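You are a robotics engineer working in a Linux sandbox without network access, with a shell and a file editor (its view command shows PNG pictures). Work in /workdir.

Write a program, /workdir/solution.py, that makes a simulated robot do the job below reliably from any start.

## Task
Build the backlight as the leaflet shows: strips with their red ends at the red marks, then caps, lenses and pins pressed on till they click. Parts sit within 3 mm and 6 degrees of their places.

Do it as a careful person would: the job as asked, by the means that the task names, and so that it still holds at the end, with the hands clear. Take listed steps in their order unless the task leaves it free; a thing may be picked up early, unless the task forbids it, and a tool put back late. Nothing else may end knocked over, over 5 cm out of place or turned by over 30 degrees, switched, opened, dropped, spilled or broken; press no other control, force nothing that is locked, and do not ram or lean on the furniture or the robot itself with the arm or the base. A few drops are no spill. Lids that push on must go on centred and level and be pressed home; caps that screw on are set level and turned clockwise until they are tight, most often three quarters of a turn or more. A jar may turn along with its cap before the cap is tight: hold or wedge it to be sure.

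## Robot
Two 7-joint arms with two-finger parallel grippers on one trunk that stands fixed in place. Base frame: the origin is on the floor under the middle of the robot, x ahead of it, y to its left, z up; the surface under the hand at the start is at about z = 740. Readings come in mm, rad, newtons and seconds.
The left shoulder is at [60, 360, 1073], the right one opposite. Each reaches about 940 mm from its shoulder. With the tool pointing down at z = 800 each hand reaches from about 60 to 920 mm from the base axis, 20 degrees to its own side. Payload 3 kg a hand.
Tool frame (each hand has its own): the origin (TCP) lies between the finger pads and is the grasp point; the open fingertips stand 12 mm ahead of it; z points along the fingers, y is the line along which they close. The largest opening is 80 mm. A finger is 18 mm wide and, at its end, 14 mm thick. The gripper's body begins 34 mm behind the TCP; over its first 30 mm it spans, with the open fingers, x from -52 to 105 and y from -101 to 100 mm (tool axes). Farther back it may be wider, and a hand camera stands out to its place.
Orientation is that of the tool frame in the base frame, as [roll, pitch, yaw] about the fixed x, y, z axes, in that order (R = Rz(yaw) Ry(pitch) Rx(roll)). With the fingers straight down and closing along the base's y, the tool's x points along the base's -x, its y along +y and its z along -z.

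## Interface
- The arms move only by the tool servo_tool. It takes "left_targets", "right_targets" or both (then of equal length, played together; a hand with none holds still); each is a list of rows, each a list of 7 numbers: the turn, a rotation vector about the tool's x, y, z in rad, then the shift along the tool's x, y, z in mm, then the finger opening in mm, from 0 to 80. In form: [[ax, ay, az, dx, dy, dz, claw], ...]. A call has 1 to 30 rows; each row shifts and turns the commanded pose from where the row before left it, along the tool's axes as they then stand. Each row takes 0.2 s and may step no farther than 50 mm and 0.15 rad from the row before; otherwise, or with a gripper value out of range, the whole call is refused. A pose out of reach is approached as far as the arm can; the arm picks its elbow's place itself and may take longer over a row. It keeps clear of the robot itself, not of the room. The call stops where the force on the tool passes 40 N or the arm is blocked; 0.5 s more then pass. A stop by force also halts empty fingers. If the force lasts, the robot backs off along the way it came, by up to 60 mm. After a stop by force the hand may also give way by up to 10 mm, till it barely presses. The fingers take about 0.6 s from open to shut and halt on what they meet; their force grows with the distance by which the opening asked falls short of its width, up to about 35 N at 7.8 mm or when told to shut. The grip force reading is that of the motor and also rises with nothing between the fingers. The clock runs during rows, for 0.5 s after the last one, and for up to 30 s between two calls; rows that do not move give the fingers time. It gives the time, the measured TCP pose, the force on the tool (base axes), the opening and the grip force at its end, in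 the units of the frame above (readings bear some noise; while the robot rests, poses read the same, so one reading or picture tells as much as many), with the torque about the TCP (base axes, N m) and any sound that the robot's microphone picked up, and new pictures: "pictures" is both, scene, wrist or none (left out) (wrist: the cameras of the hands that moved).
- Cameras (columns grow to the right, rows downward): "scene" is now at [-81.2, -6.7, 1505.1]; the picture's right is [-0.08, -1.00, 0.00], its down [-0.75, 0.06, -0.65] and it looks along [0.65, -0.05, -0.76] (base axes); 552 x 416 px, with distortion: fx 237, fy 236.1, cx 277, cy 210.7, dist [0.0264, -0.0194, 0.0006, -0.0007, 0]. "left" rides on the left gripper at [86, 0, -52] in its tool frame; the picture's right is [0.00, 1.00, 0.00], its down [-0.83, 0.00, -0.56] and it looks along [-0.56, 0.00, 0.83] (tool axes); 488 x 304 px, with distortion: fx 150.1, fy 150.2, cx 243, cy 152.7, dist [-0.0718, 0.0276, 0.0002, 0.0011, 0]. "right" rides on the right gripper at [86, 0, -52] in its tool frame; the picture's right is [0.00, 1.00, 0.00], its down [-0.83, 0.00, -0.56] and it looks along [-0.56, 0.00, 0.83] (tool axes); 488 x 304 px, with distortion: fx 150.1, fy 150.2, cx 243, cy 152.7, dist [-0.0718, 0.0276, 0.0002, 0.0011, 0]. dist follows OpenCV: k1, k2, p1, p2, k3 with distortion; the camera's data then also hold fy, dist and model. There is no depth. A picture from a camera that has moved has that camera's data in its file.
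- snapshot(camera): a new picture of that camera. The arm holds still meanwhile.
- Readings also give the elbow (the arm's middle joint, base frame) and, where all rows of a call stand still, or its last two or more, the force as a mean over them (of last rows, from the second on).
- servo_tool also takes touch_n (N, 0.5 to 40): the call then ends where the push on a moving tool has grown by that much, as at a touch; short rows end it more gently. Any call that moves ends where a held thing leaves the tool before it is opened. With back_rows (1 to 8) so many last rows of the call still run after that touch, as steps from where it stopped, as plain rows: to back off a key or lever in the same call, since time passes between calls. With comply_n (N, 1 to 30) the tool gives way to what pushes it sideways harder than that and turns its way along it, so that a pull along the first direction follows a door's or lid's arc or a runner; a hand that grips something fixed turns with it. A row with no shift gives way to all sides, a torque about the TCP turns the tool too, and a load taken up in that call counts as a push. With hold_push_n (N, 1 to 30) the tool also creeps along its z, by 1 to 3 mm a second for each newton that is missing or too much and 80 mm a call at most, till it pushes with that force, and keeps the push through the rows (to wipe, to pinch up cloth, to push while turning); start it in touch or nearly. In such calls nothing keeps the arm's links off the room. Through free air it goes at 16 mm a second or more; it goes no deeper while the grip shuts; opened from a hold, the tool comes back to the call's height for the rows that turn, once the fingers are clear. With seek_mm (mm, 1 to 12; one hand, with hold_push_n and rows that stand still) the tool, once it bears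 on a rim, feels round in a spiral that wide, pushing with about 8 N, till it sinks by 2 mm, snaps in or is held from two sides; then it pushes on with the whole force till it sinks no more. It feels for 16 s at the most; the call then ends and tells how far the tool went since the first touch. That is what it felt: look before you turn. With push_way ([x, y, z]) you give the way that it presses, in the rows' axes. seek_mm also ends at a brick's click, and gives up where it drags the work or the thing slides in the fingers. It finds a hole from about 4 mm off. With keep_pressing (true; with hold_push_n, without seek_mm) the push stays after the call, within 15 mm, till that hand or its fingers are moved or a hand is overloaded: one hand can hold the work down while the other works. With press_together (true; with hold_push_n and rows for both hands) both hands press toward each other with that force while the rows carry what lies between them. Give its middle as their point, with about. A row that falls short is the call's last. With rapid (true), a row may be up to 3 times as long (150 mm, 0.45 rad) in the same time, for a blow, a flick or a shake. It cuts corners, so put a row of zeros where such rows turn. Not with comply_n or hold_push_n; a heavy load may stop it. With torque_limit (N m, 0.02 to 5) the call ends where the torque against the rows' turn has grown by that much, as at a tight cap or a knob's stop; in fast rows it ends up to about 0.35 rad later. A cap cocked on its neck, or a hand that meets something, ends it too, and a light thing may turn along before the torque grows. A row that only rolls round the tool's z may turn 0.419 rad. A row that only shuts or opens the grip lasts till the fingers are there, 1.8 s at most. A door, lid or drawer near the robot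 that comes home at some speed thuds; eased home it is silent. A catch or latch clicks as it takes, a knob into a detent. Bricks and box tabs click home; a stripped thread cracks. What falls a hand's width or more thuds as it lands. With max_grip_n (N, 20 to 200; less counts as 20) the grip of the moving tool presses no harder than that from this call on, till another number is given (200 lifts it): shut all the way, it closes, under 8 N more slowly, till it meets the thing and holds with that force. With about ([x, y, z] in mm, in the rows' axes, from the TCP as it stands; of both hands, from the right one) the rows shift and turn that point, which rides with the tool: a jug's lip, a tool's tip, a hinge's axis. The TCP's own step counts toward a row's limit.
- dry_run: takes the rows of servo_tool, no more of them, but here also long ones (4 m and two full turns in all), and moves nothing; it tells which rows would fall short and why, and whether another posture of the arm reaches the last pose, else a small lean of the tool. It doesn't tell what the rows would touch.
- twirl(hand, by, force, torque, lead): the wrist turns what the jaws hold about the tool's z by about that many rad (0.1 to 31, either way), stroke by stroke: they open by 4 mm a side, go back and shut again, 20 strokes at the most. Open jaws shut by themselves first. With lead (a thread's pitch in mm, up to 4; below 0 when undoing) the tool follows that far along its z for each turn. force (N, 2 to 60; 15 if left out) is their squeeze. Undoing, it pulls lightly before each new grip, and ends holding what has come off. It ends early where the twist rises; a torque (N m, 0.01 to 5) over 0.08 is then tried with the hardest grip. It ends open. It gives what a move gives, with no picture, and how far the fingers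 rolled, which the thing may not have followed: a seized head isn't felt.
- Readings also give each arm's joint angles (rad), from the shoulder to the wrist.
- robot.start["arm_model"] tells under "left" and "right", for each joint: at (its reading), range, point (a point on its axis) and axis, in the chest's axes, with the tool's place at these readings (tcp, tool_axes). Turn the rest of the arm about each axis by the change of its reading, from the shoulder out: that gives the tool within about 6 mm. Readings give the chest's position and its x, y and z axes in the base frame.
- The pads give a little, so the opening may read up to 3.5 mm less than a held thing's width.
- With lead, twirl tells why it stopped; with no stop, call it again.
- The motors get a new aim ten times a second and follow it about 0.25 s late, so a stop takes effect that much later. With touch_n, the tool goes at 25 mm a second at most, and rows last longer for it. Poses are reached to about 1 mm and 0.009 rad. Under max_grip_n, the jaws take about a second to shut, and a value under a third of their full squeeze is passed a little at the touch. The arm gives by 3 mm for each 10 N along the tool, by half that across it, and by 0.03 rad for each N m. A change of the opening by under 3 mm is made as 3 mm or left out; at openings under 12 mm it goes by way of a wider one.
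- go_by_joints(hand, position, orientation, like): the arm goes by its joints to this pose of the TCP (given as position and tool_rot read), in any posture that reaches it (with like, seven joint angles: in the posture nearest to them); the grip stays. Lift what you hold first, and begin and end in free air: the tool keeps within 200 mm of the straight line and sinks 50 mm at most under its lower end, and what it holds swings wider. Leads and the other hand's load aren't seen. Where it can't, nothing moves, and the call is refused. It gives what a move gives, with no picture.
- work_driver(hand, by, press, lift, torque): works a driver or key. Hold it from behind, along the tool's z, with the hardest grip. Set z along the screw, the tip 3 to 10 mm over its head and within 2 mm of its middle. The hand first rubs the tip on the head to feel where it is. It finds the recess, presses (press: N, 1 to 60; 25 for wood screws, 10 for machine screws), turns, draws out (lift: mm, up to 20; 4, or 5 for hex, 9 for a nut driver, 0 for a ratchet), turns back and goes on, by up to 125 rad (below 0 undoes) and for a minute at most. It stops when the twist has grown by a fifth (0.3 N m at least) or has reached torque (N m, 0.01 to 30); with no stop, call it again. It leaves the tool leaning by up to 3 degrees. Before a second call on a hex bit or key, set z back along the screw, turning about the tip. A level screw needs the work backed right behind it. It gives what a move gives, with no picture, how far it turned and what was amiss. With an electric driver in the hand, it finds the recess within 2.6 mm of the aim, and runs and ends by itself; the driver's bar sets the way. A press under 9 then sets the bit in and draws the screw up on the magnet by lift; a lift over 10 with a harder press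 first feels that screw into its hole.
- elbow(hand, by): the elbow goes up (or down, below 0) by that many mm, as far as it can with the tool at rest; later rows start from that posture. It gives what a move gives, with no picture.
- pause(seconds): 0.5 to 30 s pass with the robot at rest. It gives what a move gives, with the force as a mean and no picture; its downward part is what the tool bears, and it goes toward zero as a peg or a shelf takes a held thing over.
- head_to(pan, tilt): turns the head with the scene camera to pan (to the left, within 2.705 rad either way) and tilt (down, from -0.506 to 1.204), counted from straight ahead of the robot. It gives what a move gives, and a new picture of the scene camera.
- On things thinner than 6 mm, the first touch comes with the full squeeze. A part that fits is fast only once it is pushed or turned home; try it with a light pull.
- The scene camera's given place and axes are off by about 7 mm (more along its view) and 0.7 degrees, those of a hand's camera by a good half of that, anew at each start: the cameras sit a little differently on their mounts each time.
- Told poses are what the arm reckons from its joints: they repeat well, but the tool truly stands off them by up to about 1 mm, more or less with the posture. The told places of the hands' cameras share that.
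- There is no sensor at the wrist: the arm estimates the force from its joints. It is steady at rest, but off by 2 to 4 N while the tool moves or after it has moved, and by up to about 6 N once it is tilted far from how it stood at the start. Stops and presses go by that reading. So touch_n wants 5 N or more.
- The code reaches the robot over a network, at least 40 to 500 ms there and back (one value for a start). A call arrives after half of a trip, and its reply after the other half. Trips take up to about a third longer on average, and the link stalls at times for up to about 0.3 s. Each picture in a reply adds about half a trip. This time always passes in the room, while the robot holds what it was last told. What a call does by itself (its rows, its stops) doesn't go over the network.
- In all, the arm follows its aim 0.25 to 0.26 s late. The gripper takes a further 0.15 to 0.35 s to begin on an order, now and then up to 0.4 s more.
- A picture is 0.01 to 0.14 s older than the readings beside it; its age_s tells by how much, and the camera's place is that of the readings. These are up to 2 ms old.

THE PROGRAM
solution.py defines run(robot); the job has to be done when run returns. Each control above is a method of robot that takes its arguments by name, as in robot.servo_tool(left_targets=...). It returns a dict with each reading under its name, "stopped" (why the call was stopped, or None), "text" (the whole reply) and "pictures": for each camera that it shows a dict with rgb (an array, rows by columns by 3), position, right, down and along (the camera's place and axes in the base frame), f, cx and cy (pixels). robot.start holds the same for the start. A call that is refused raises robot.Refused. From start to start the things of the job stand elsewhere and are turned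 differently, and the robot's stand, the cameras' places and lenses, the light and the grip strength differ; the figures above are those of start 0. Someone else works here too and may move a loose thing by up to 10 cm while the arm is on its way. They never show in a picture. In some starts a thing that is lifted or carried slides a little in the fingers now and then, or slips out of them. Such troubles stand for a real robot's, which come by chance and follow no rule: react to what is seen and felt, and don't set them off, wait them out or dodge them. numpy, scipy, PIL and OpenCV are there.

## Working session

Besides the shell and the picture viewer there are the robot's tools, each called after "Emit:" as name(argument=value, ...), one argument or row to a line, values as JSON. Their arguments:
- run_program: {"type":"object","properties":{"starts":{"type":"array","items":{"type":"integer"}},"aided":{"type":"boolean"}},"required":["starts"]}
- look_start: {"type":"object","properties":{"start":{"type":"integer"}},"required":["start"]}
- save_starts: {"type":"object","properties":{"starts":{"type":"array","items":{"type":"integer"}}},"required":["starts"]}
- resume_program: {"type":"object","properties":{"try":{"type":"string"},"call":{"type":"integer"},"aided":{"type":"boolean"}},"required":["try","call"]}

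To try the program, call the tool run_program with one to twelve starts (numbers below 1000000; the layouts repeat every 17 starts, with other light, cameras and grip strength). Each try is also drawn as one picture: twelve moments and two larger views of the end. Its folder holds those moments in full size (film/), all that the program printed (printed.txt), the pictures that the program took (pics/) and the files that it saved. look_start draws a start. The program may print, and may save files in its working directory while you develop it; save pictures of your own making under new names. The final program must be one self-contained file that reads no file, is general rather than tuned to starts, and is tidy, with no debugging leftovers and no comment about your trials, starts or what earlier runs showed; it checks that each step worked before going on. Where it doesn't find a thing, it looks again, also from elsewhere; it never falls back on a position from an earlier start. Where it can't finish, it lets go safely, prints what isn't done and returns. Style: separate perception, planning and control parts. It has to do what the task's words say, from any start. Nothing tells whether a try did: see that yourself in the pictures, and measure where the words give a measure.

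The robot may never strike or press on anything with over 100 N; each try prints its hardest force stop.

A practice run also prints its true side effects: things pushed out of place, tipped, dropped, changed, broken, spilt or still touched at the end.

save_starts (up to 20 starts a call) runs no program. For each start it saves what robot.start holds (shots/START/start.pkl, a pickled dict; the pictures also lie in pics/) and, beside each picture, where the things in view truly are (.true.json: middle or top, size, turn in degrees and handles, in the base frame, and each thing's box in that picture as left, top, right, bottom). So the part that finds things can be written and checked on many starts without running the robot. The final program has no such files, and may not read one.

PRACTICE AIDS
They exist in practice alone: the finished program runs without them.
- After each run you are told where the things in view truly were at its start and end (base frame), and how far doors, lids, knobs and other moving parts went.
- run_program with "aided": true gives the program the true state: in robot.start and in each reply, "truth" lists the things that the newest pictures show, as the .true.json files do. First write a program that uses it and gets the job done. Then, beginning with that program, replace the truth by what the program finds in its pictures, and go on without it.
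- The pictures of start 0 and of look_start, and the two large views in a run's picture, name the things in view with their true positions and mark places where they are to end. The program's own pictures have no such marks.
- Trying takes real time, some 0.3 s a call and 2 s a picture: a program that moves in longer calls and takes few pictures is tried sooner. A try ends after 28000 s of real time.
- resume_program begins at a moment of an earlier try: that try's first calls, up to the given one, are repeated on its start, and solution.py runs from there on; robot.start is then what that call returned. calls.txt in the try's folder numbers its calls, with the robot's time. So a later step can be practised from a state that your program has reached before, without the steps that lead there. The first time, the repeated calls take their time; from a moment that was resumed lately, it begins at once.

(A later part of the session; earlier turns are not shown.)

```bash
cd /workdir && cat dev/cover.py dev/endview.py dev/xs.py dev/mk.sh; ls -la /tmp/hard.pkl; ls runs | tail -15
```

```text
import sys; sys.path.insert(0,'/workdir/dev')
from lib import *
import os,re
from multiprocessing import Pool
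runs={}
for run in sorted(os.listdir('/workdir/runs')):
    if run[:3] in ('019','020','021','022','026') and os.path.exists(f'/workdir/runs/{run}/states.pkl'): runs[int(run[9:])%17]=run
def first(run,kind):
    D=open(f'/workdir/runs/{run}/detail.txt').read()
    job=state(run,int(re.search(r'\[(\d+)\|[\d.]+\] ADVANCE '+kind.name,D)[1])); job.scene.half_turned=None; return job
def cases():
    out=[]; rng=np.random.default_rng(1)
    for lay,run in sorted(runs.items()):
        for kind in (CAP,LENS,PIN):
            job=first(run,kind); sc=job.scene; g=sc.ground()
            for i,p in enumerate(sc.parts):
                if p.kind is not kind: continue
                for _ in range(3):
                    c=p.centre+rng.uniform(30,100)*heading(rng.uniform(0,6.283))
                    u=g.under(c+ring(kind.radius+3+8*(kind is PIN),0,12))
                    if np.ptp(u)>.5 or abs(u[0]-(p.centre[2]-p.clearance))>3 or sc.inland(c)<20 or not sc.is_free(c,kind,p): continue
                    out.append((lay,kind.name,i,c))
    return out
def one(case):
    lay,name,i,c=case; kind={'cap':CAP,'lens':LENS,'pin':PIN}[name]
    job=first(runs[lay],kind); p=job.scene.parts[i]; p.centre=c; t=time.time()
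    res='ok' if job.plan(p).part_transfer(p) else 'drag' if job.plan(p).drag(p) else 'NONE'
    lf=job.scene.furniture['leaflet'].inverse()(c)
    return res,case,f"{lay} {name} {c[:2].round()} t{p.tilt/DEG:.0f} r{min(apart(c,(60,y)) for y in (360,-360)):.0f} leaf{lf[:2].round()} {time.time()-t:.0f}s"
if __name__=='__main__':
    C=pickle.load(open('/tmp/hard.pkl','rb')) if 'hard' in sys.argv else cases(); print(len(runs),len(C))
    with Pool(2) as P: R=P.map(one,C,1)
    for r,c,s in R:
        if r!='ok' or 'hard' in sys.argv: print(r,s)
    if 'hard' not in sys.argv: pickle.dump([c for r,c,s in R if r!='ok'],open('/tmp/hard.pkl','wb'))
"""endview.py run start:x,y,yaw ... : plan of the chassis, each spot from the latest picture that shows it past the gripper"""
import sys; sys.path.insert(0,'/workdir/dev')
from lib import *
import os
CAM=Frame(CAMERA,np.array([[0,1,0],[-.829,0,-.559],[-.559,0,.829]]).T)
def view(png):
    p=json.load(open(png[:-3]+'json')); p['rgb']=cv2.imread(png)[...,::-1]
    v=View(p,Optics(),Frame(),80); v.tool=v.told@CAM.inverse()
    v.gripper_boxes=[b for o in (0,25,50) for b in finger_boxes(o)]+[PALM_BOX]; return v
ims=[]
for a in sys.argv[2:]:
    s,c=a.split(':'); x,y,yaw=map(float,c.split(','))
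    ch=Frame.level((x,y,740),yaw*DEG); k=1.2
    P=sorted([f for f in glob.glob(f'/workdir/runs/{sys.argv[1]}_start{s}/pics/*.png') if 'scene' not in f],key=lambda f:-int(os.path.basename(f).split('_')[0]))
    pts=ch(grid(np.arange(-176,176,1/k),-np.arange(-104,104,1/k),17)); im=np.zeros((*pts.shape[:2],3),np.uint8); todo=np.ones(pts.shape[:2],bool); used=[]
    for f in P[:45]:
        v=view(f); ok=todo&v.sees(pts)&(unit(v.camera.origin-pts)[...,2]>.55)
        if ok.sum()<600 or v.camera.origin[2]<880: continue
        im[ok]=cv2.remap(v.rgb,*np.moveaxis(v.project(pts).astype(np.float32),-1,0),cv2.INTER_CUBIC).clip(0,255)[ok]; todo&=~ok; used.append(os.path.basename(f).split('_')[0])
    cv2.putText(im,f'{s}: '+' '.join(used),(4,12),0,.45,(255,255,0),1)
    ims.append(im)
sheet(ims,3)

def scenario(rec,job):
    rec.verbose=True; job.wind_up=lambda: None
    seat=job.scene.seats[0]; arm=job.arms['left']
    def measure(tag):
        point=job.scene.chassis(seat.point*0.5-(30,0,0)); view=job.look_at(arm,point,200); ch=job.track_chassis(view)
        s=job.scene.strip_shift(view,ch,seat); print(tag,round(s,1),ch.origin.round(1)); return s
    s=measure('start')
    for push in (15,27):
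        lens=Seat(LENS,seat.point+(s,0,LENS.half_height))
        grip=job.plan().over_seat(arm.side,lens,bite=5); expected=job.scene.chassis(lens.point)
        _,ch=job.hover(arm,grip.raised(22)); arm.move(claw=26); grip=grip.moved(ch(lens.point)-expected)
        arm.lower(grip); arm.move(claw=0,rest=2); arm.clicked=False
        arm.press(push,grip.raised(-2))
        for _ in range(5): arm.move(arm.pose.moved(-np.sign(s)*1.5*heading(ch.yaw)),rest=1)
        arm.ease_off(); arm.release(26)
        s=measure(f'push {push}')
        if abs(s)<1.5: return
    mid=vec((141+71+s)/2,seat.point[1],LAID_STRIP_HEIGHT+LENS.half_height)
    pose=job.plan()._pose('left',10*UP,job.scene.chassis(mid),job.scene.chassis.yaw+np.pi/2,0.0); expected=job.scene.chassis(mid)
    _,ch=job.hover(arm,pose.raised(22)); arm.move(claw=80); pose=pose.moved(ch(mid)-expected)
    arm.lower(pose)
    for c in (74,70,67,64):
        arm.move(claw=c,rest=3)
        if arm.opening<70: break
    arm.release(80); measure('pinch')
#!/bin/bash
# mk.sh [experiment files...] : builds solution.py with the harness
cd /workdir; cat src/*.py dev/harness.py "$@" > solution.py; python3 -m py_compile solution.py && echo built
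-rw-r--r-- 1 agent agent 1819 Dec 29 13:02 /tmp/hard.pkl
026_start86
027_start78
028_start78
029_start153
029_start154
029_start155
029_start156
029_start157
029_start158
029_start159
029_start160
029_start161
029_start162
029_start163
029_start164
```

```bash
cd /workdir && python3 dev/endview.py 029 153:568,-35,17 154:499,-50,11 156:612,88,-87 157:642,-54,-96 158:614,-10,-93 159:571,-8,-28 160:535,-159,174 161:622,18,9 162:608,-77,4 163:653,37,-26 164:638,-144,173; ls runs/029_start155 runs/029_start155/film; cat runs/029_start155/printed.txt; grep -n "" runs/029_start155/calls.txt | sed -n 205,260p | cut -c1-160
```

```text
runs/029_start155:
calls.txt
film
film.png
pics
printed.txt
solution.py

runs/029_start155/film:
00_0s.png
01_24s.png
02_75s.png
03_130s.png
04_186s.png
05_235s.png
06_330s.png
07_411s.png
08_562s.png
09_709s.png
10_976s.png
11_1038s.png
Trying again: a cap is not where it was.
Trying again: no loose cap is in sight.
Trying again: a cap can't be taken.
Trying again: a cap can't be taken.
Trying again: a cap can't be taken.
Trying again: a cap can't be taken.
Trying again: a cap can't be taken.
Trying again: a cap can't be taken.
Trying again: a cap can't be taken.
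Trying again: a cap can't be taken.
Trying again: a cap can't be taken.
Trying again: a cap can't be taken.
Trying again: a cap can't be taken.
Not done: cap at (135, -60), lens at (-80, -60), lens at (0, -60), lens at (80, -60), lens at (-80, 0), lens at (0, 0), lens at (80, 0), lens at (-80, 60), lens at (0, 60), lens at (80, 60), pin at (-40, 30), pin at (40, -30)
205:205 508.1 s servo_tool
206:206 513.0 s servo_tool
207:207 515.8 s servo_tool
208:208 518.3 s servo_tool
209:209 520.6 s servo_tool
210:210 523.3 s servo_tool
211:211 525.4 s servo_tool
212:212 528.5 s servo_tool
213:213 531.0 s servo_tool
214:214 533.1 s servo_tool
215:215 535.8 s servo_tool
216:216 551.2 s servo_tool
217:217 554.6 s servo_tool
218:218 556.2 s servo_tool
219:219 562.1 s servo_tool
220:220 563.3 s servo_tool
221:221 564.7 s servo_tool
222:222 567.3 s servo_tool
223:223 570.0 s servo_tool
224:224 572.5 s servo_tool
225:225 575.2 s servo_tool
226:226 577.4 s servo_tool
227:227 580.0 s servo_tool
228:228 582.7 s servo_tool
229:229 585.2 s servo_tool
230:230 587.9 s servo_tool
231:231 603.0 s servo_tool
232:232 606.5 s servo_tool
233:233 608.3 s servo_tool
234:234 613.2 s servo_tool
235:235 614.4 s servo_tool
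236:236 615.8 s servo_tool
237:237 618.8 s servo_tool
238:238 621.3 s servo_tool
239:239 623.4 s servo_tool
240:240 626.1 s servo_tool
241:241 628.4 s servo_tool
242:242 631.2 s servo_tool
243:243 633.9 s servo_tool
244:244 636.0 s servo_tool
245:245 638.7 s servo_tool
246:246 654.4 s servo_tool
247:247 657.8 s servo_tool
248:248 659.6 s servo_tool
249:249 664.5 s servo_tool
250:250 665.7 s servo_tool
251:251 667.1 s servo_tool
252:252 670.0 s servo_tool
253:253 672.7 s servo_tool
254:254 675.2 s servo_tool
255:255 677.9 s servo_tool
256:256 679.8 s servo_tool
257:257 682.8 s servo_tool
258:258 685.5 s servo_tool
259:259 686.8 s servo_tool
260:260 688.2 s servo_tool
```

View /workdir/v/a.png

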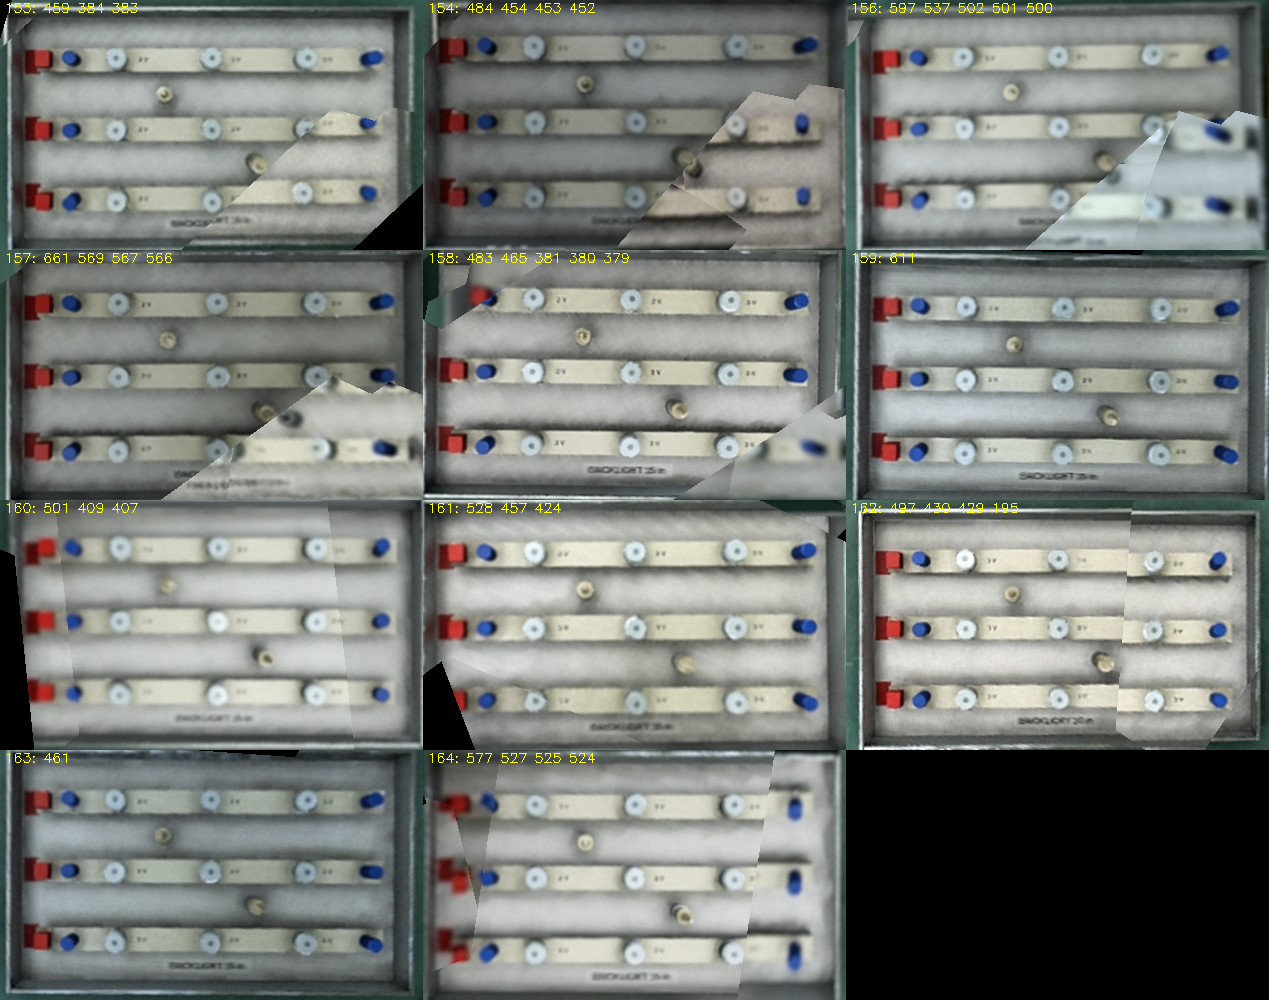

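```bash
cd /workdir && cat src/a_geometry.py
```

```text
"""Builds the backlight: three strips, six caps, nine lenses and two pins.

The file has five parts: geometry and the parts' drawings, perception,
planning, control, and the job itself.  Lengths are in mm, angles in rad.
"""
import contextlib
import copy
import functools
import itertools
from dataclasses import dataclass, field, replace

import cv2
import numpy as np
from numpy.lib.stride_tricks import sliding_window_view
from scipy.ndimage import gaussian_filter1d
from scipy.spatial.transform import Rotation

# =============================================================================
# Geometry
# =============================================================================

UP = np.array([0.0, 0.0, 1.0])
DEG = np.pi / 180


def vec(*values):
    return np.array(values, float)


def unit(vector):
    return vector / (np.linalg.norm(vector, axis=-1, keepdims=True) + 1e-12)


def wrap(angle):
    return (angle + np.pi) % (2 * np.pi) - np.pi


def heading(yaw):
    return vec(np.cos(yaw), np.sin(yaw), 0)


def bearing(vector):
    return float(np.arctan2(vector[1], vector[0]))


def apart(a, b):
    """Distance between two points as seen from above."""
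    return float(np.hypot(a[0] - b[0], a[1] - b[1]))


def rotation(*vector):
    return cv2.Rodrigues(vec(*vector))[0]


class Frame:
    """A rigid placement; calling it maps local points to the outer frame."""

    def __init__(self, origin=(0, 0, 0), axes=np.eye(3)):
        self.origin = np.array(origin, float)
        self.axes = np.array(axes, float)

    @classmethod
    def level(cls, origin, yaw):
        return cls(origin, rotation(0, 0, yaw))

    @classmethod
    def nudge(cls, values):
        """Three shifts followed by a rotation vector."""
        return cls(values[:3], rotation(*values[3:6]))

    def __call__(self, points):
        return np.asarray(points, float) @ self.axes.T + self.origin

    def __matmul__(self, other):
        return Frame(self(other.origin), self.axes @ other.axes)

    def inverse(self):
        return Frame(-self.axes.T @ self.origin, self.axes.T)

    @property
    def yaw(self):
        return bearing(self.axes[:, 0])

    @property
    def axis(self):
        return self.axes[:, 2]


@dataclass(frozen=True)
class Pose:
    """A tool pose with a level closing line.

    yaw is the way the hand camera faces and is not wrapped, so that it also
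    tells how far the wrist is wound.  With lean above 0 the fingers point
    ahead and the camera sinks.
    """
    position: np.ndarray
    yaw: float
    lean: float = 0.0

    @property
    def frame(self):
        axes = rotation(0, 0, self.yaw) @ rotation(0, np.pi - self.lean, 0)
        return Frame(self.position, axes)

    @classmethod
    def placing(cls, tool_point, target, yaw, lean=0.0):
        """The pose that brings a point of the tool to the target."""
        return cls(target - cls(np.zeros(3), yaw, lean).frame(tool_point), yaw, lean)

    @classmethod
    def near(cls, frame, yaw):
        """The pose nearest to a tool frame, wound about as far as yaw."""
        yaw += wrap(bearing(frame.axes[:, 1]) - np.pi / 2 - yaw)
        return cls(frame.origin, yaw, np.arctan2(frame.axis @ heading(yaw), -frame.axis[2]))

    def moved(self, shift):
        return replace(self, position=self.position + shift)

    def raised(self, height):
        return self.moved(height * UP)

    def steps_to(self, goal, longest, widest):
        """Even steps along the straight way to the goal."""
        shift, turn, tip = goal.position - self.position, goal.yaw - self.yaw, goal.lean - self.lean
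        count = int(np.ceil(max(np.linalg.norm(shift) / longest, np.hypot(turn, tip) / widest, 1)))
        return [Pose(self.position + share * shift, self.yaw + share * turn, self.lean + share * tip)
                for share in np.arange(1, count + 1) / count]


def ring(radius, height, count=32):
    angles = np.arange(count) * 2 * np.pi / count
    return np.stack([radius * np.cos(angles), radius * np.sin(angles), np.full(count, float(height))], -1)


def grid(xs, ys, z=0.0):
    """Points in rows of equal y."""
    return np.stack([*np.meshgrid(xs, ys), np.full((len(ys), len(xs)), float(z))], -1)


def block(xs, ys, top, bottom=0.0):
    """The corners of a box."""
    return np.array(list(itertools.product(xs, ys, (bottom, top))), float)


def slab(half, top, bottom=0.0):
    return block((-half[0], half[0]), (-half[1], half[1]), top, bottom)


def post(radius, top, bottom, x, y):
    return np.vstack([ring(radius, top, 12), ring(radius, bottom, 12)]) + (x, y, 0)


# =============================================================================
# Drawings of the things
# =============================================================================

NOMINAL_TABLE = 740.0

# The chassis: origin under its middle, x away from the red marks.
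CHASSIS_HALF = (171.8, 103.7)
WALL_HEIGHT = 19.3
WALL_THICKNESS = 3.0
FLOOR_HEIGHT = 3.5
RIB_ROWS = (-60.0, 0.0, 60.0)
RIB_HALF_WIDTH = 6.5
RIB_HEIGHT = 10.3
STUD_HEIGHT = 21.0
MARK_SPAN = (-165.2, -152.0)
MARK_HALF_WIDTH = 10.75
MARK_HEIGHT = 5.5
SOCKETS = ((-40.0, 30.0), (40.0, -30.0))
SOCKET_RADIUS = 7.75
SOCKET_BORE = 2.7
SOCKET_HEIGHT = 11.0
LAID_STRIP_HEIGHT = 13.0

# A strip: origin in the middle of its upper face, x away from the red end.
STRIP_HALF = (150.0, 10.0)
STRIP_THICKNESS = 2.0
STRIP_HOLES = (-118.0, 135.0)
HOLE_RADIUS = 2.3
DIODES = (-80.0, 0.0, 80.0)
DIODE_RADIUS = 2.5
DIODE_HEIGHT = 3.0
PLUG_SPAN = (-148.0, -136.0)
PLUG_HALF_WIDTH = 7.0
PLUG_HEIGHT = 6.7
PLUG = vec(sum(PLUG_SPAN) / 2, 0, PLUG_HEIGHT)

# What the parts are supplied on: origin under the middle, x along the longer side.
TRAY_HEIGHT = 12.0
HOLDER_HALF = (90.0, 62.5)
HOLDER_HOLES = ((-69.0, -25.0, TRAY_HEIGHT), (-69.0, 25.0, TRAY_HEIGHT))
HOLDER_BORE = 3.0
BOARD_HALF = (65.0, 35.0)
RACK_HALF = (100.0, 67.5)
RACK_PLATE = 5.0
RACK_HEIGHT = 18.0
RACK_BAR = (84.0, 96.0)

# The leaflet: origin in the middle of its lower edge, x toward its back.
LEAFLET_HALF_WIDTH = 210.0
LEAFLET_HEIGHT = 265.0
LEAFLET_RAKE = 110.0
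LEAFLET_DEPTH = 195.0

# Each thing as convex pieces.
CHASSIS_DETAILS = (
    [post(HOLE_RADIUS, STUD_HEIGHT, RIB_HEIGHT, x, y) for x in STRIP_HOLES for y in RIB_ROWS]
    + [post(SOCKET_RADIUS, SOCKET_HEIGHT, FLOOR_HEIGHT, x, y) for x, y in SOCKETS]
    + [block(MARK_SPAN, (y - MARK_HALF_WIDTH, y + MARK_HALF_WIDTH), MARK_HEIGHT, FLOOR_HEIGHT) for y in RIB_ROWS])
CHASSIS_PIECES = (
    [slab(CHASSIS_HALF, FLOOR_HEIGHT)]
    + [block((x * CHASSIS_HALF[0], x * (CHASSIS_HALF[0] - WALL_THICKNESS)), (-CHASSIS_HALF[1], CHASSIS_HALF[1]),
             WALL_HEIGHT + 1) for x in (-1, 1)]
    + [block((-CHASSIS_HALF[0], CHASSIS_HALF[0]), (y * CHASSIS_HALF[1], y * (CHASSIS_HALF[1] - WALL_THICKNESS)),
             WALL_HEIGHT + 1) for y in (-1, 1)]
    + [slab((STRIP_HALF[0], RIB_HALF_WIDTH), LAID_STRIP_HEIGHT - STRIP_THICKNESS) + (0, y, 0) for y in RIB_ROWS]
    + CHASSIS_DETAILS)
PLUG_PIECE = block(PLUG_SPAN, (-PLUG_HALF_WIDTH, PLUG_HALF_WIDTH), PLUG_HEIGHT)
DIODE_PIECE = post(DIODE_RADIUS + 1, DIODE_HEIGHT, 0, 0, 0)
STRIP_PIECES = ([PLUG_PIECE] + [DIODE_PIECE + (x, 0, 0) for x in DIODES]
                + [block((x, x + 30), (-STRIP_HALF[1], STRIP_HALF[1]), 0, -STRIP_THICKNESS)
                   for x in np.arange(-STRIP_HALF[0], STRIP_HALF[0], 30)])
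PIECES = {
    "chassis": CHASSIS_PIECES,
    "holder": [slab(HOLDER_HALF, TRAY_HEIGHT)],
    "board": [slab(BOARD_HALF, TRAY_HEIGHT)],
    "rack": [slab(RACK_HALF, RACK_PLATE)] + [block(x * vec(*RACK_BAR), (-RACK_HALF[1], RACK_HALF[1]), RACK_HEIGHT)
                                             for x in (-1, 1)],
    "leaflet": [block((share * LEAFLET_RAKE - 4, LEAFLET_DEPTH), (-LEAFLET_HALF_WIDTH - 4, LEAFLET_HALF_WIDTH + 4),
                      (share + 0.05) * LEAFLET_HEIGHT) for share in np.arange(0, 1, 0.05)],
}


@dataclass(frozen=True)
class Kind:
    """A small part, round about its z, with the origin in the middle of its drum.

    profile runs from the middle of the underside round to the middle of the
    top; each corner has its radius, its height and how light the face before it is.
    """
    name: str
    radius: float
    half_height: float
    profile: tuple
    colour: tuple
    brightness: tuple
    side_light: float

    @property
    def pieces(self):
        corners = [ring(radius, height, 12) for radius, height, _ in self.profile]
        return [np.vstack(pair) for pair in zip(corners, corners[1:])]

    @property
    def drum(self):
        """The part's widest stretch, short of its rounded edges."""
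        return np.vstack([ring(self.radius, side * (self.half_height - 1)) for side in (-1, 1)])

    def hoops(self):
        """Points round the part at each corner of its profile and at short steps in between."""
        corners = np.array(self.profile)[:, :2]
        return np.vstack([ring(*step, 72) for a, b in zip(corners, corners[1:])
                          for step in np.linspace(a, b, 2 + int(abs(b - a)[1] / 3))])


CAP = Kind("cap", 6.0, 5.5,
           ((0, 2.5, 0), (2.6, 2.5, 0.1), (2.6, -5.5, 0.25), (6, -5.5, 1), (6, 4.7, 1), (5.3, 5.5, 1), (0, 5.5, 1)),
           (0.24, 0.45, 1.0), (80, 230), 0.42)
LENS = Kind("lens", 9.0, 4.1,
            ((0, -1, 0), (4.3, -1, 0.62), (4.3, -4.1, 0.9), (8.9, -4.1, 1), (8.9, 2.5, 1), (7.7, 4.1, 1),
             (2.3, 4.1, 1), (0, 4.1, 0.64)),
            (0.92, 0.975, 1.0), (130, 270), 0.34)
PIN = Kind("pin", 6.5, 4.0,
           ((0, -10.5, 0), (1.5, -10.5, 1), (2.5, -9.3, 1), (2.5, -4, 0.85), (6.5, -4, 1), (6.5, 4, 1), (3.5, 4, 1),
            (1, 16.7, 1), (0, 16.7, 1)),
           (1.0, 0.99, 0.88), (130, 270), 0.5)
DIODE_IN_LENS = vec(0, 0, DIODE_HEIGHT - LENS.half_height)
PEG_TIP = vec(0, 0, -10.5)
SPIKE_TIP = vec(0, 0, 16.7)


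@dataclass(eq=False)
class Part:
    """A part whose axis has fallen from upright by tilt, toward yaw; quality is how well its picture was explained."""
    kind: Kind
    centre: np.ndarray
    yaw: float = 0.0
    tilt: float = 0.0
    quality: float = 1.0

    @classmethod
    def at(cls, kind, frame):
        return cls(kind, frame.origin, bearing(frame.axis), float(np.arccos(np.clip(frame.axis[2], -1, 1))))

    @property
    def frame(self):
        return Frame(self.centre, rotation(0, 0, self.yaw) @ rotation(0, self.tilt, 0))

    @property
    def upright(self):
        return self.tilt < 12 * DEG

    @property
    def inverted(self):
        return self.tilt > 168 * DEG

    @property
    def clearance(self):
        """How far the centre lies above the lowest edge of the drum."""
        return self.kind.radius * np.sin(self.tilt) + self.kind.half_height * abs(np.cos(self.tilt))


# The gripper, in the tool frame.
CAMERA = vec(86, 0, -52)
CAMERA_TILT = 34 * DEG
CAMERA_PROFILE = ((32, -62), (68, -62), (88, -49), (105, -63), (105, -90))
FINGER_TIP = 12.0
FINGER_HALF_WIDTH = 9.0
FINGER_THICKNESS = 14.0


def finger_boxes(opening):
    """Lower and upper corners of the boxes that hold both fingers."""
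    gap = opening / 2
    one = [((-FINGER_HALF_WIDTH, gap, -7), (FINGER_HALF_WIDTH, gap + FINGER_THICKNESS, FINGER_TIP)),
           ((-10, gap + 3, -16), (10, gap + 20, -4)),
           ((-11, gap + 5, -40), (11, gap + 27, -14))]
    other = [((a[0], -b[1], a[2]), (b[0], -a[1], b[2])) for a, b in one]
    return np.array(one + other, float)


PALM_BOX = np.array([(-32, -102, -100), (32, 102, -35)], float)
```

View /workdir/runs/029_start155/film.png

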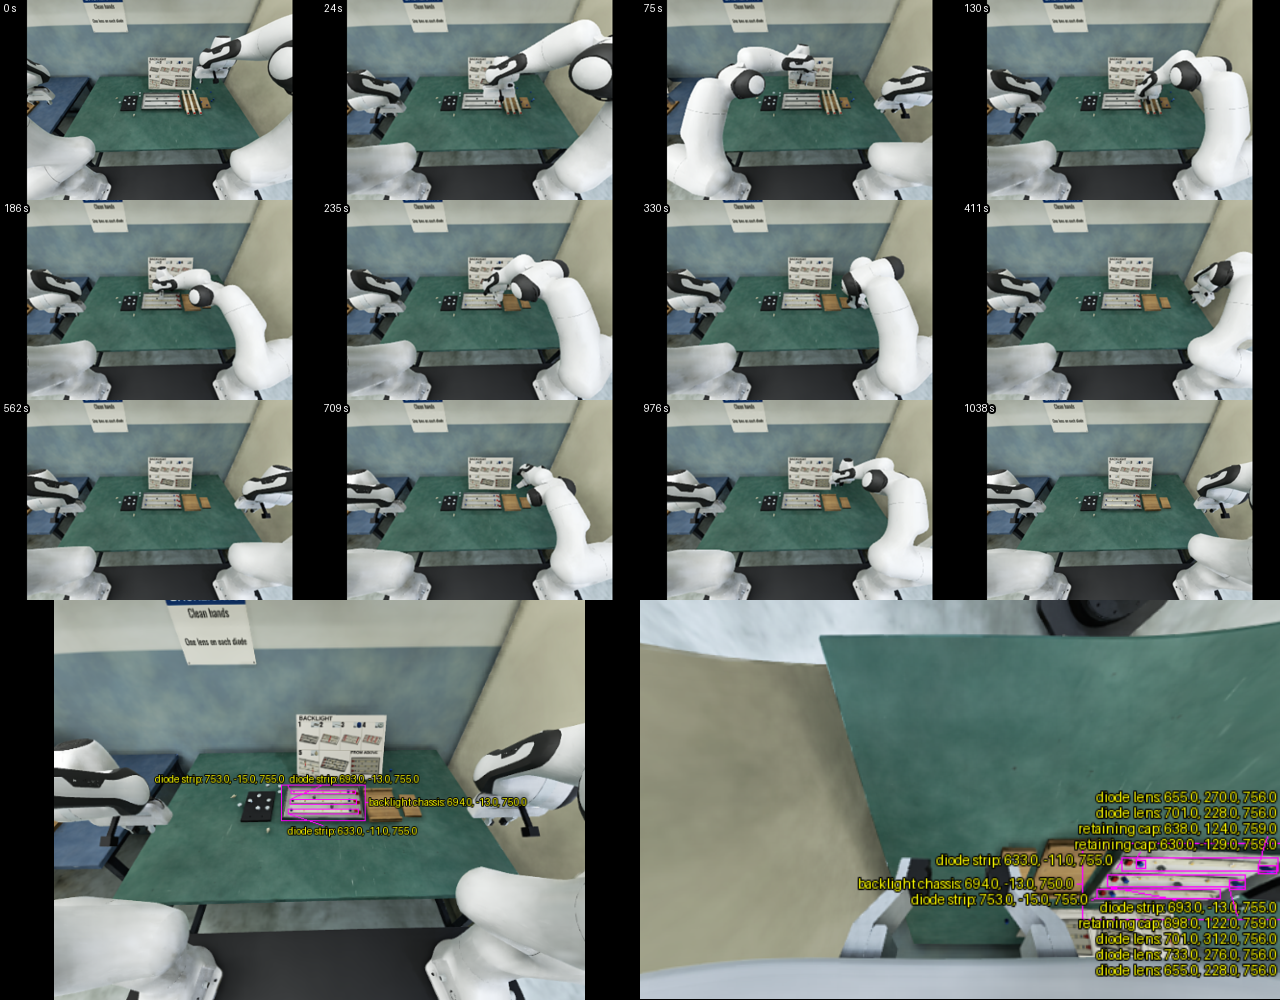

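```bash
cd /workdir && cat dev/harness.py dev/xj.py dev/lib.py; nproc; time python3 dev/cover.py hard
```

```text
# ---- development harness (not part of the final program) ----
import pickle as _pickle, traceback as _tb, time as _time, os as _os
np.set_printoptions(precision=2, suppress=True, linewidth=170)
import sys as _sys, types as _types
def _expose():
    m=_types.ModuleType('solmod'); _sys.modules['solmod']=m
    for k,v in list(globals().items()):
        if isinstance(v,type) and v.__module__ in (__name__,'solmod') or isinstance(v,_types.FunctionType) and v.__module__==__name__:
            v.__module__='solmod'; setattr(m,k,v)
class Recorder:
    def __init__(s, robot, verbose=True):
        s._r=robot; s.start={'arm_model':_pickle.load(open('/workdir/shots/0/start.pkl','rb'))['arm_model'],**robot.start}; s.Refused=robot.Refused; s.log=[]; s.n=0; s.verbose=verbose; s.truth=robot.start.get('truth'); s.t0=_time.time(); s.last=robot.start
        s._keep('start',{},robot.start)
    def _keep(s,name,k,r):
        q={a:b for a,b in r.items() if a!='pictures'}
        q['pictures']={c:{**p,'rgb':cv2.imencode('.png',np.asarray(p['rgb']))[1].tobytes()} for c,p in (r.get('pictures') or {}).items()}
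        s.log.append((name,k,q))
    def __getattr__(s,name):
        f=getattr(s._r,name)
        def call(**k):
            r=f(**k); s.n+=1; s._keep(name,k,r)
            if r.get('truth'): s.truth=r['truth']
            if 'clock' in r: s.last=r
            extra=[l for l in r['text'].split('\n') if l and not l.startswith(('left_','right_','chest','head','clock','picture','stops so far','left joints allow','right joints allow'))]
            if s.verbose or [l for l in extra if 'changed by as much' not in l and l!='heard: snap']:
                hs=[h for h in ('left','right') if h+'_targets' in k or k.get('hand')==h]
                o={a:b for a,b in k.items() if not a.endswith('_targets')}
                (s.__dict__.get('say') or print)(f'      >',name if name!='servo_tool' else '',*[f"{h[0].upper()}{len(k.get(h+'_targets',[]))} {r[h+'_position']} F{r[h+'_contact_force']} op{r[h+'_opening']}/{r[h+'_grasp_force']}" for h in hs if h+'_position' in r],o or '',' | '.join(extra).replace('the force on the tool changed by as much as was asked; the commanded pose now lies on the row\'s line, as far along as the tool got','TOUCH'))
            return r
        return call
    def save(s):
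        _pickle.dump(s.log,open('log.pkl','wb'))
        print('wall',round(_time.time()-s.t0),'calls',s.n)
def run(robot):
    _expose(); rec=Recorder(robot)
    try: experiment(rec)
    except Exception: print(_tb.format_exc())
    finally: rec.save()
_DETAIL=[]; _STATES={}; CAP_CLOCK=2400
_LAY={0:(563,-34),1:(501,-53),2:(694,-14),3:(607,89),4:(641,-55),5:(614,-8),6:(570,-6),7:(532,-157),8:(620,20),9:(608,-80),10:(654,39),11:(636,-151),12:(583,1),13:(619,-9),14:(694,-2),15:(612,7),16:(713,-3)}
class _Stop(BaseException): pass
def _f(p): return f'({p.position[0]:.0f},{p.position[1]:.0f},{p.position[2]:.1f} y{p.yaw/DEG:.0f} l{p.lean/DEG:.0f})'
def _p(p): return 'gone' if p is None else f'{p.kind.name}{p.centre.round(1)} t{p.tilt/DEG:.0f} y{wrap(p.yaw)/DEG:.0f} q{p.quality:.2f}'
def _wrap(cls,name,after=None,before=None):
    f=getattr(cls,name)
    def g(self,*a,**k):
        if before: before(self,*a,**k)
        r=f(self,*a,**k)
        if after: after(self,r,*a,**k)
        return r
    setattr(cls,name,g)
def _layout(rec):
    c=[t for t in rec.start.get('truth') or [] if 'chassis' in t['name']]
    return min(_LAY,key=lambda s:apart(_LAY[s],c[0]['centre'])) if c else None
class _P(_pickle.Pickler):
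    def persistent_id(s,o): return 'robot' if isinstance(o,Recorder) else o.name if isinstance(o,Kind) else None
def _dump(job):
    import io
    b=io.BytesIO(); keep=[a.reading for a in job.arms.values()]
    for a in job.arms.values(): a.reading={k:v for k,v in a.reading.items() if k not in('pictures','truth')}
    _P(b).dump(job)
    for a,r in zip(job.arms.values(),keep): a.reading=r
    return b.getvalue()
def _load(data,rec):
    import io
    class U(_pickle.Unpickler):
        def persistent_load(s,i): return rec if i=='robot' else {'cap':CAP,'lens':LENS,'pin':PIN}[i]
    return U(io.BytesIO(data)).load()
def instrument(rec,job):
    import builtins
    def log(*a):
        _DETAIL.append(f'[{rec.n}|{rec.last.get("clock")}] '+' '.join(map(str,a)))
    rec.say=log
    globals()['TROUBLES']=(Setback,)
    def loud(*a): builtins.print(f'[{rec.n}|{rec.last.get("clock"):.0f}]',*[str(x).replace('Trying again: ','')[:110] if 'Traceback' not in str(x) else x for x in a]); log('!!',*a)
    globals()['print']=loud
    def near(p):
        T=[t for t in rec.truth or [] if t['name'].split()[-1] in ('cap','lens','pin')]
        if not T or p is None: return ''
        t=min(T,key=lambda t:np.linalg.norm(t['centre']-p.centre)); return f"T {t['name'].split()[-1]} d{(t['centre']-p.centre).round(1)} t{t['tilt']} y{t['yaw']}"
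    def surveyed(s,r,views):
        log('SURVEY',round(s.table,1),{n[:3]:(*f.origin[:2].round().astype(int).tolist(),round(f.yaw/DEG)) for n,f in s.furniture.items()},'strips',len(s.strips),{k.name:len(s.loose(k)) for k in (CAP,LENS,PIN)},*[_p(p) for p in s.parts if s.over_chassis(p.centre) or p.quality<0.7])
    def check(s,*a,**k):
        if rec.last.get('clock',0)>rec.cap: raise _Stop()
    rec.cap=rec.last.get('clock',0)+CAP_CLOCK
    _wrap(Job,'advance',before=lambda s,k: (_STATES.__setitem__(rec.n,_dump(s)),log('ADVANCE',k and k.name),check(s)))
    _wrap(Job,'take_stock',before=check)
    _wrap(Scene,'survey',surveyed)
    _wrap(Scene,'track_chassis',lambda s,r,*v: log('  chassis',r and (r.origin.round(1),round(r.yaw/DEG,2))))
    _wrap(Scene,'shows_filled',lambda s,r,v,seat: r or log('  filled?',seat,r))
    _wrap(Job,'inspect',lambda s,r,arm,part: log('INSPECT',arm.side,_p(r[0]),near(r[0] or part)))
    _wrap(Job,'examine',lambda s,r,views,part: log('  examine',len(views),_p(r),'q',rec.q,near(r)))
    _wrap(Scene,'identify',lambda s,r,*a: setattr(rec,'q',[round(float(x.part.quality),2) for x in r]))
    sih=strip_in_hand
    def sih2(view,hold):
        r=sih(view,hold); log('  in hand',r and ((hold.inverse()@r).origin.round(1),(Rotation.from_matrix((hold.inverse()@r).axes).as_rotvec()/DEG).round(1))); return r
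    globals()['strip_in_hand']=sih2
    def lowered(s,r,goal,beyond=0,**k):
        log('  lower',s.side,_f(goal),'over',round(r,1),'xy',(s.tool.origin-goal.position)[:2].round(1),'yaw',round((Pose.near(s.tool,goal.yaw).yaw-goal.yaw)/DEG,2),'F',s.force,'touch' if s.reading['stopped'] else '','CLICK'*s.clicked); s.goal=goal
    _wrap(Arm,'lower',lowered)
    _wrap(Arm,'take',lambda s,r,part,tr: log('  grip',s.opening,(s.load.hold if part else s.load.hold.inverse()).origin.round(1),'seating' if tr.seating else f'put lean {tr.put_lean/DEG:.0f}'))
    st=lambda s: f'F{s.force} over {s.height_over(s.goal):.1f} xy {(s.tool.origin-s.goal.position)[:2].round(1)}'
    mv=Arm.move
    def move(s,*a,**k):
        r=mv(s,*a,**k)
        if getattr(s,'trace',None) is not None: s.trace.append(f"{s.force[2]:.0f}/{np.hypot(*s.force[:2]):.0f}@{s.height_over(s.goal):.1f}"+'!'*s.clicked+'#'*bool(r))
        return r
    Arm.move=move
    def pressed(s,r,f,floor):
        if s.trace: log('  PRESS',f,*s.trace,'xy',(s.tool.origin-s.goal.position)[:2].round(1),'op',s.opening)
        s.trace=None
    _wrap(Arm,'press',pressed,lambda s,*a: setattr(s,'trace',[]))
    _wrap(Arm,'drag',lambda s,r,a,b: log('  DRAG',_f(a),_f(b)))
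    _wrap(Job,'lift_out',lambda s,r,arm,ch: log('  LIFTED OUT',bool(ch)))
    _wrap(Job,'press_home',lambda s,r,p: r and log('PRESSED HOME'))
    _wrap(Job,'press_from_above',before=lambda s,*a: log('  FROM ABOVE'))
    _wrap(Job,'seat_part',lambda s,r,arm: log('SEATED',sum(x.filled for x in s.scene.seats)))
    _wrap(Job,'set_down',lambda s,r,arm: log('SET DOWN'))
    _wrap(Job,'lay_strip',lambda s,r,arm: log('LAID'))
def _resumed(rec):
    """the state saved at the moment that a resumed try begins with"""
    import glob
    if rec.start.get('clock',0)<1: return None
    run,call=open('/workdir/dev/resume.txt').read().split()
    job=_load(_pickle.load(open(glob.glob(f'/workdir/runs/{run}/states.pkl')[0],'rb'))[int(call)],rec); rec.n=int(call)
    for a in job.arms.values(): a.reading=rec.start
    vars(job.scene).setdefault('half_turned',None)
    return job
def scenario(rec,job): job.build()
def experiment(rec):
    rec.verbose=False
    job=_resumed(rec) or Job(rec); instrument(rec,job)
    try:
        try: scenario(rec,job)
        finally: job.wind_up()
    except _Stop: print('clock cap')
    except Exception: _DETAIL.append(_tb.format_exc()); print('Traceback',_tb.format_exc()[-260:])
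    open('detail.txt','w').write('\n'.join(_DETAIL)+'\n'); _pickle.dump(_STATES,open('states.pkl','wb'))
import glob,pickle,json,sys,time
_src=''.join(open(f).read() for f in sorted(glob.glob('/workdir/src/*.py')))
open('/tmp/_all.py','w').write(_src)
sys.path.insert(0,'/tmp')
from _all import *
import _all; sys.modules['solmod']=_all
np.set_printoptions(precision=2, suppress=True, linewidth=170)
def mkview(r,h,optics): return View(r['pictures'][h],optics,Frame(r[h+'_position'],Rotation.from_euler('xyz',r[h+'_tool_rot']).as_matrix()),r[h+'_opening'])
def truth(s):
    things={}
    for c in ('scene','left','right'):
        for t in json.load(open(f'/workdir/shots/{s}/pics/000_{c}.true.json'))['things']: things[(t['name'],tuple(t['centre']))]=t
    return list(things.values())
def draw(view,items,k=3,crop=None):
    im=cv2.resize(view.rgb.clip(0,255).astype(np.uint8),None,fx=k,fy=k,interpolation=cv2.INTER_CUBIC)
    for j,(frame,of) in enumerate(items):
        o=of(frame.inverse()(view.camera.origin)); P=frame(o.points)
        if not len(P): continue
        vis,found,n,off=view.find_edges(P,o,frame.axes,2); px=view.project(P)
        for p,a,b,d in zip(px,vis,found,off):
            if a: cv2.circle(im,tuple(((p+.5)*k*16).astype(int).tolist()),16,(0,255,0) if b and abs(d)<.7 else (255,0,255),-1,cv2.LINE_AA,4)
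    if crop is not None:
        c=view.project(crop[0]); r=crop[1]
        im=cv2.getRectSubPix(im,(int(2*r*k),int(2*r*k)),tuple(((c+.5)*k).tolist()))
    return im
def sheet(ims,cols,path='/workdir/v/a.png'):
    H=max(i.shape[0] for i in ims);W=max(i.shape[1] for i in ims)
    ims=[cv2.copyMakeBorder(i,0,H-i.shape[0],0,W-i.shape[1],0) for i in ims]
    while len(ims)%cols: ims.append(ims[0]*0)
    cv2.imwrite(path,np.vstack([np.hstack(ims[i:i+cols]) for i in range(0,len(ims),cols)])[...,::-1])
def loadlog(run):
    L=pickle.load(open(glob.glob(f'/workdir/runs/{run}*/log.pkl')[0],'rb'))
    for n,k,q in L:
        for p in q['pictures'].values():
            if isinstance(p['rgb'],bytes): p['rgb']=cv2.imdecode(np.frombuffer(p['rgb'],np.uint8),1)
    return L

def views(L,optics):
    out={}; last=None
    for i,(n,k,q) in enumerate(L):
        if 'clock' in q: last=q
        for h in ('left','right'):
            if h in q['pictures']: out[i,h]=mkview({**last,'pictures':q['pictures']},h,optics[h])
    return out
from scipy.optimize import least_squares
def dims(V,model,par,sig={},reaches=(3,2,1.5,1.5)):
    """model(p,view)->[(frame,outline)] with a point count that is stable under small changes"""
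    names=list(par); x=np.array([par[n] for n in names],float); x0=x.copy(); S=np.array([sig.get(n,3.) for n in names])
    for reach in reaches:
        J=[];M=[];G=[]
        for v in V:
            items=model(dict(zip(names,x)),v); alts=[model(dict(zip(names,x+1e-4*e)),v) for e in np.eye(len(x))]
            for j,(f,o) in enumerate(items):
                if not len(o.points) or any(len(a[j][1].points)!=len(o.points) for a in alts): continue
                P=f(o.points); vis,found,n,off=v.find_edges(P,o,f.axes,reach); b=v.project(P)
                J.append(np.array([((v.project(a[j][0](a[j][1].points))-b)*n).sum(1)*1e4 for a in alts]).T[found]); M.append(off[found])
        J=np.vstack(J);M=np.concatenate(M); d=np.zeros(len(x))
        for sc in (1.5,.8,.4,.4):
            w=1/(1+((M-J@d)/sc)**2)/.25; H=(J.T*w)@J+np.diag(1/S**2); d=np.linalg.solve(H,(J.T*w)@M-(x-x0)/S**2)
        x=x+d
    sd=np.sqrt(np.diag(np.linalg.inv(H)))
    print(' '.join(f'{n}={a:.2f}±{b:.2f}' for n,a,b in zip(names,x,sd)),'n',len(M),'med',np.median(abs(M-J@d)).round(2))
    return dict(zip(names,x))

def recal(run):
    """optics, scene after the calibration of a run of the whole job"""
    import os
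    c=f'/tmp/cal_{run}.pkl'
    L=loadlog(run)
    if os.path.exists(c): return (L,*pickle.load(open(c,'rb')))
    import re
    D=open(f'/workdir/runs/{run}/detail.txt').read()
    m=re.findall(r'\[(\d+)\|[\d.]+\] SURVEY table ([\d.]+)',D); n,table=int(m[1][0]),float(m[1][1])
    O={h:Optics() for h in ('left','right')}; V=views(L[:n+1],O); V={k:v for k,v in V.items() if k[0]>0}
    by={h:[v for (i,s),v in V.items() if s==h] for h in O}
    for h in O: balance_colours(by[h][:4],740)
    sc=Scene(); sc.furniture=find_furniture(by['left'][:4]+by['right'][:4],740); sc.table=table
    for h in O: calibrate(by[h],Frame.level((*sc.chassis.origin[:2],table),sc.chassis.yaw))
    sc.survey(by['left']+by['right'])
    pickle.dump((O,sc),open(c,'wb')); return L,O,sc

def state(run,n):
    """the job as it stood at the last ADVANCE up to call n"""
    import io
    S=pickle.load(open(f'/workdir/runs/{run}/states.pkl','rb')); k=max(x for x in S if x<=n)
    class U(pickle.Unpickler):
        def persistent_load(s,i): return None if i=='robot' else {'cap':CAP,'lens':LENS,'pin':PIN}[i]
    return U(io.BytesIO(S[k])).load()
def rawlog(run): return pickle.load(open(f'/workdir/runs/{run}/log.pkl','rb'))
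def viewat(L,i,job):
    q=dict(L[i][2]); last=next(x[2] for x in L[i::-1] if 'clock' in x[2])
    h=next(h for h in ('left','right') if h in q['pictures']); p=dict(q['pictures'][h]); p['rgb']=cv2.imdecode(np.frombuffer(p['rgb'],np.uint8),1) if isinstance(p['rgb'],bytes) else p['rgb']
    return mkview({**last,'pictures':{h:p}},h,job.arms[h].optics)
def crop(view,point,r,k,marks=()):
    im=cv2.resize((view.rgb*view.optics.gain).clip(0,255).astype(np.uint8),None,fx=k,fy=k,interpolation=cv2.INTER_CUBIC)
    for P in marks:
        for p in view.project(np.reshape(P,(-1,3))): cv2.circle(im,tuple(((p+.5)*k*16).astype(int).tolist()),14,(255,0,255),-1,cv2.LINE_AA,4)
    return cv2.getRectSubPix(im,(int(2*r*k),int(2*r*k)),tuple(((view.project(point)+.5)*k).tolist()))

def path(L,i,side):
    q=L[i-1][2]; f=Frame(q[side+'_position'],Rotation.from_euler('xyz',q[side+'_tool_rot']).as_matrix())
    for r in L[i][1][side+'_targets']:
        f=f@Frame(r[3:6],Rotation.from_rotvec(r[:3]).as_matrix()); p=Pose.near(f,0); print(p.position,round(p.yaw/DEG),round(p.lean/DEG),r[6])
2
15 17
NONE 1 lens [896. 198.] t0 r851 leaf[ 28. 233.] 1s
NONE 4 lens [879. -36.] t0 r880 leaf[-43. -21.] 1s
NONE 4 lens [920. 240.] t180 r869 leaf[ 18. 252.] 1s
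NONE 6 lens [936. 272.] t0 r881 leaf[ 43. 299.] 1s
NONE 6 lens [971. 236.] t0 r919 leaf[ 80. 266.] 1s
NONE 12 lens [933. 251.] t0 r880 leaf[ 77. 283.] 1s
NONE 12 lens [944. 271.] t0 r888 leaf[ 88. 303.] 1s
NONE 14 cap [ 946. -333.] t0 r887 leaf[ -56. -215.] 1s
NONE 14 cap [ 962. -520.] t0 r916 leaf[ -66. -402.] 1s
NONE 14 lens [899. 101.] t0 r878 leaf[-43. 221.] 1s
NONE 14 lens [973. 228.] t0 r923 leaf[ 49. 336.] 1s
NONE 14 lens [985. 222.] t0 r936 leaf[ 60. 329.] 1s
NONE 14 lens [965. 281.] t0 r909 leaf[ 48. 390.] 1s
NONE 15 lens [931. 293.] t0 r874 leaf[ 69. 395.] 1s
NONE 16 lens [884. 190.] t0 r842 leaf[ 17. 233.] 1s
NONE 16 lens [908. 196.] t0 r864 leaf[ 41. 239.] 1s
NONE 2 cap [ 918. -371.] t0 r858 leaf[  63. -269.] 1s
real	0m9.543s
user	0m16.982s
sys	0m0.472s
```

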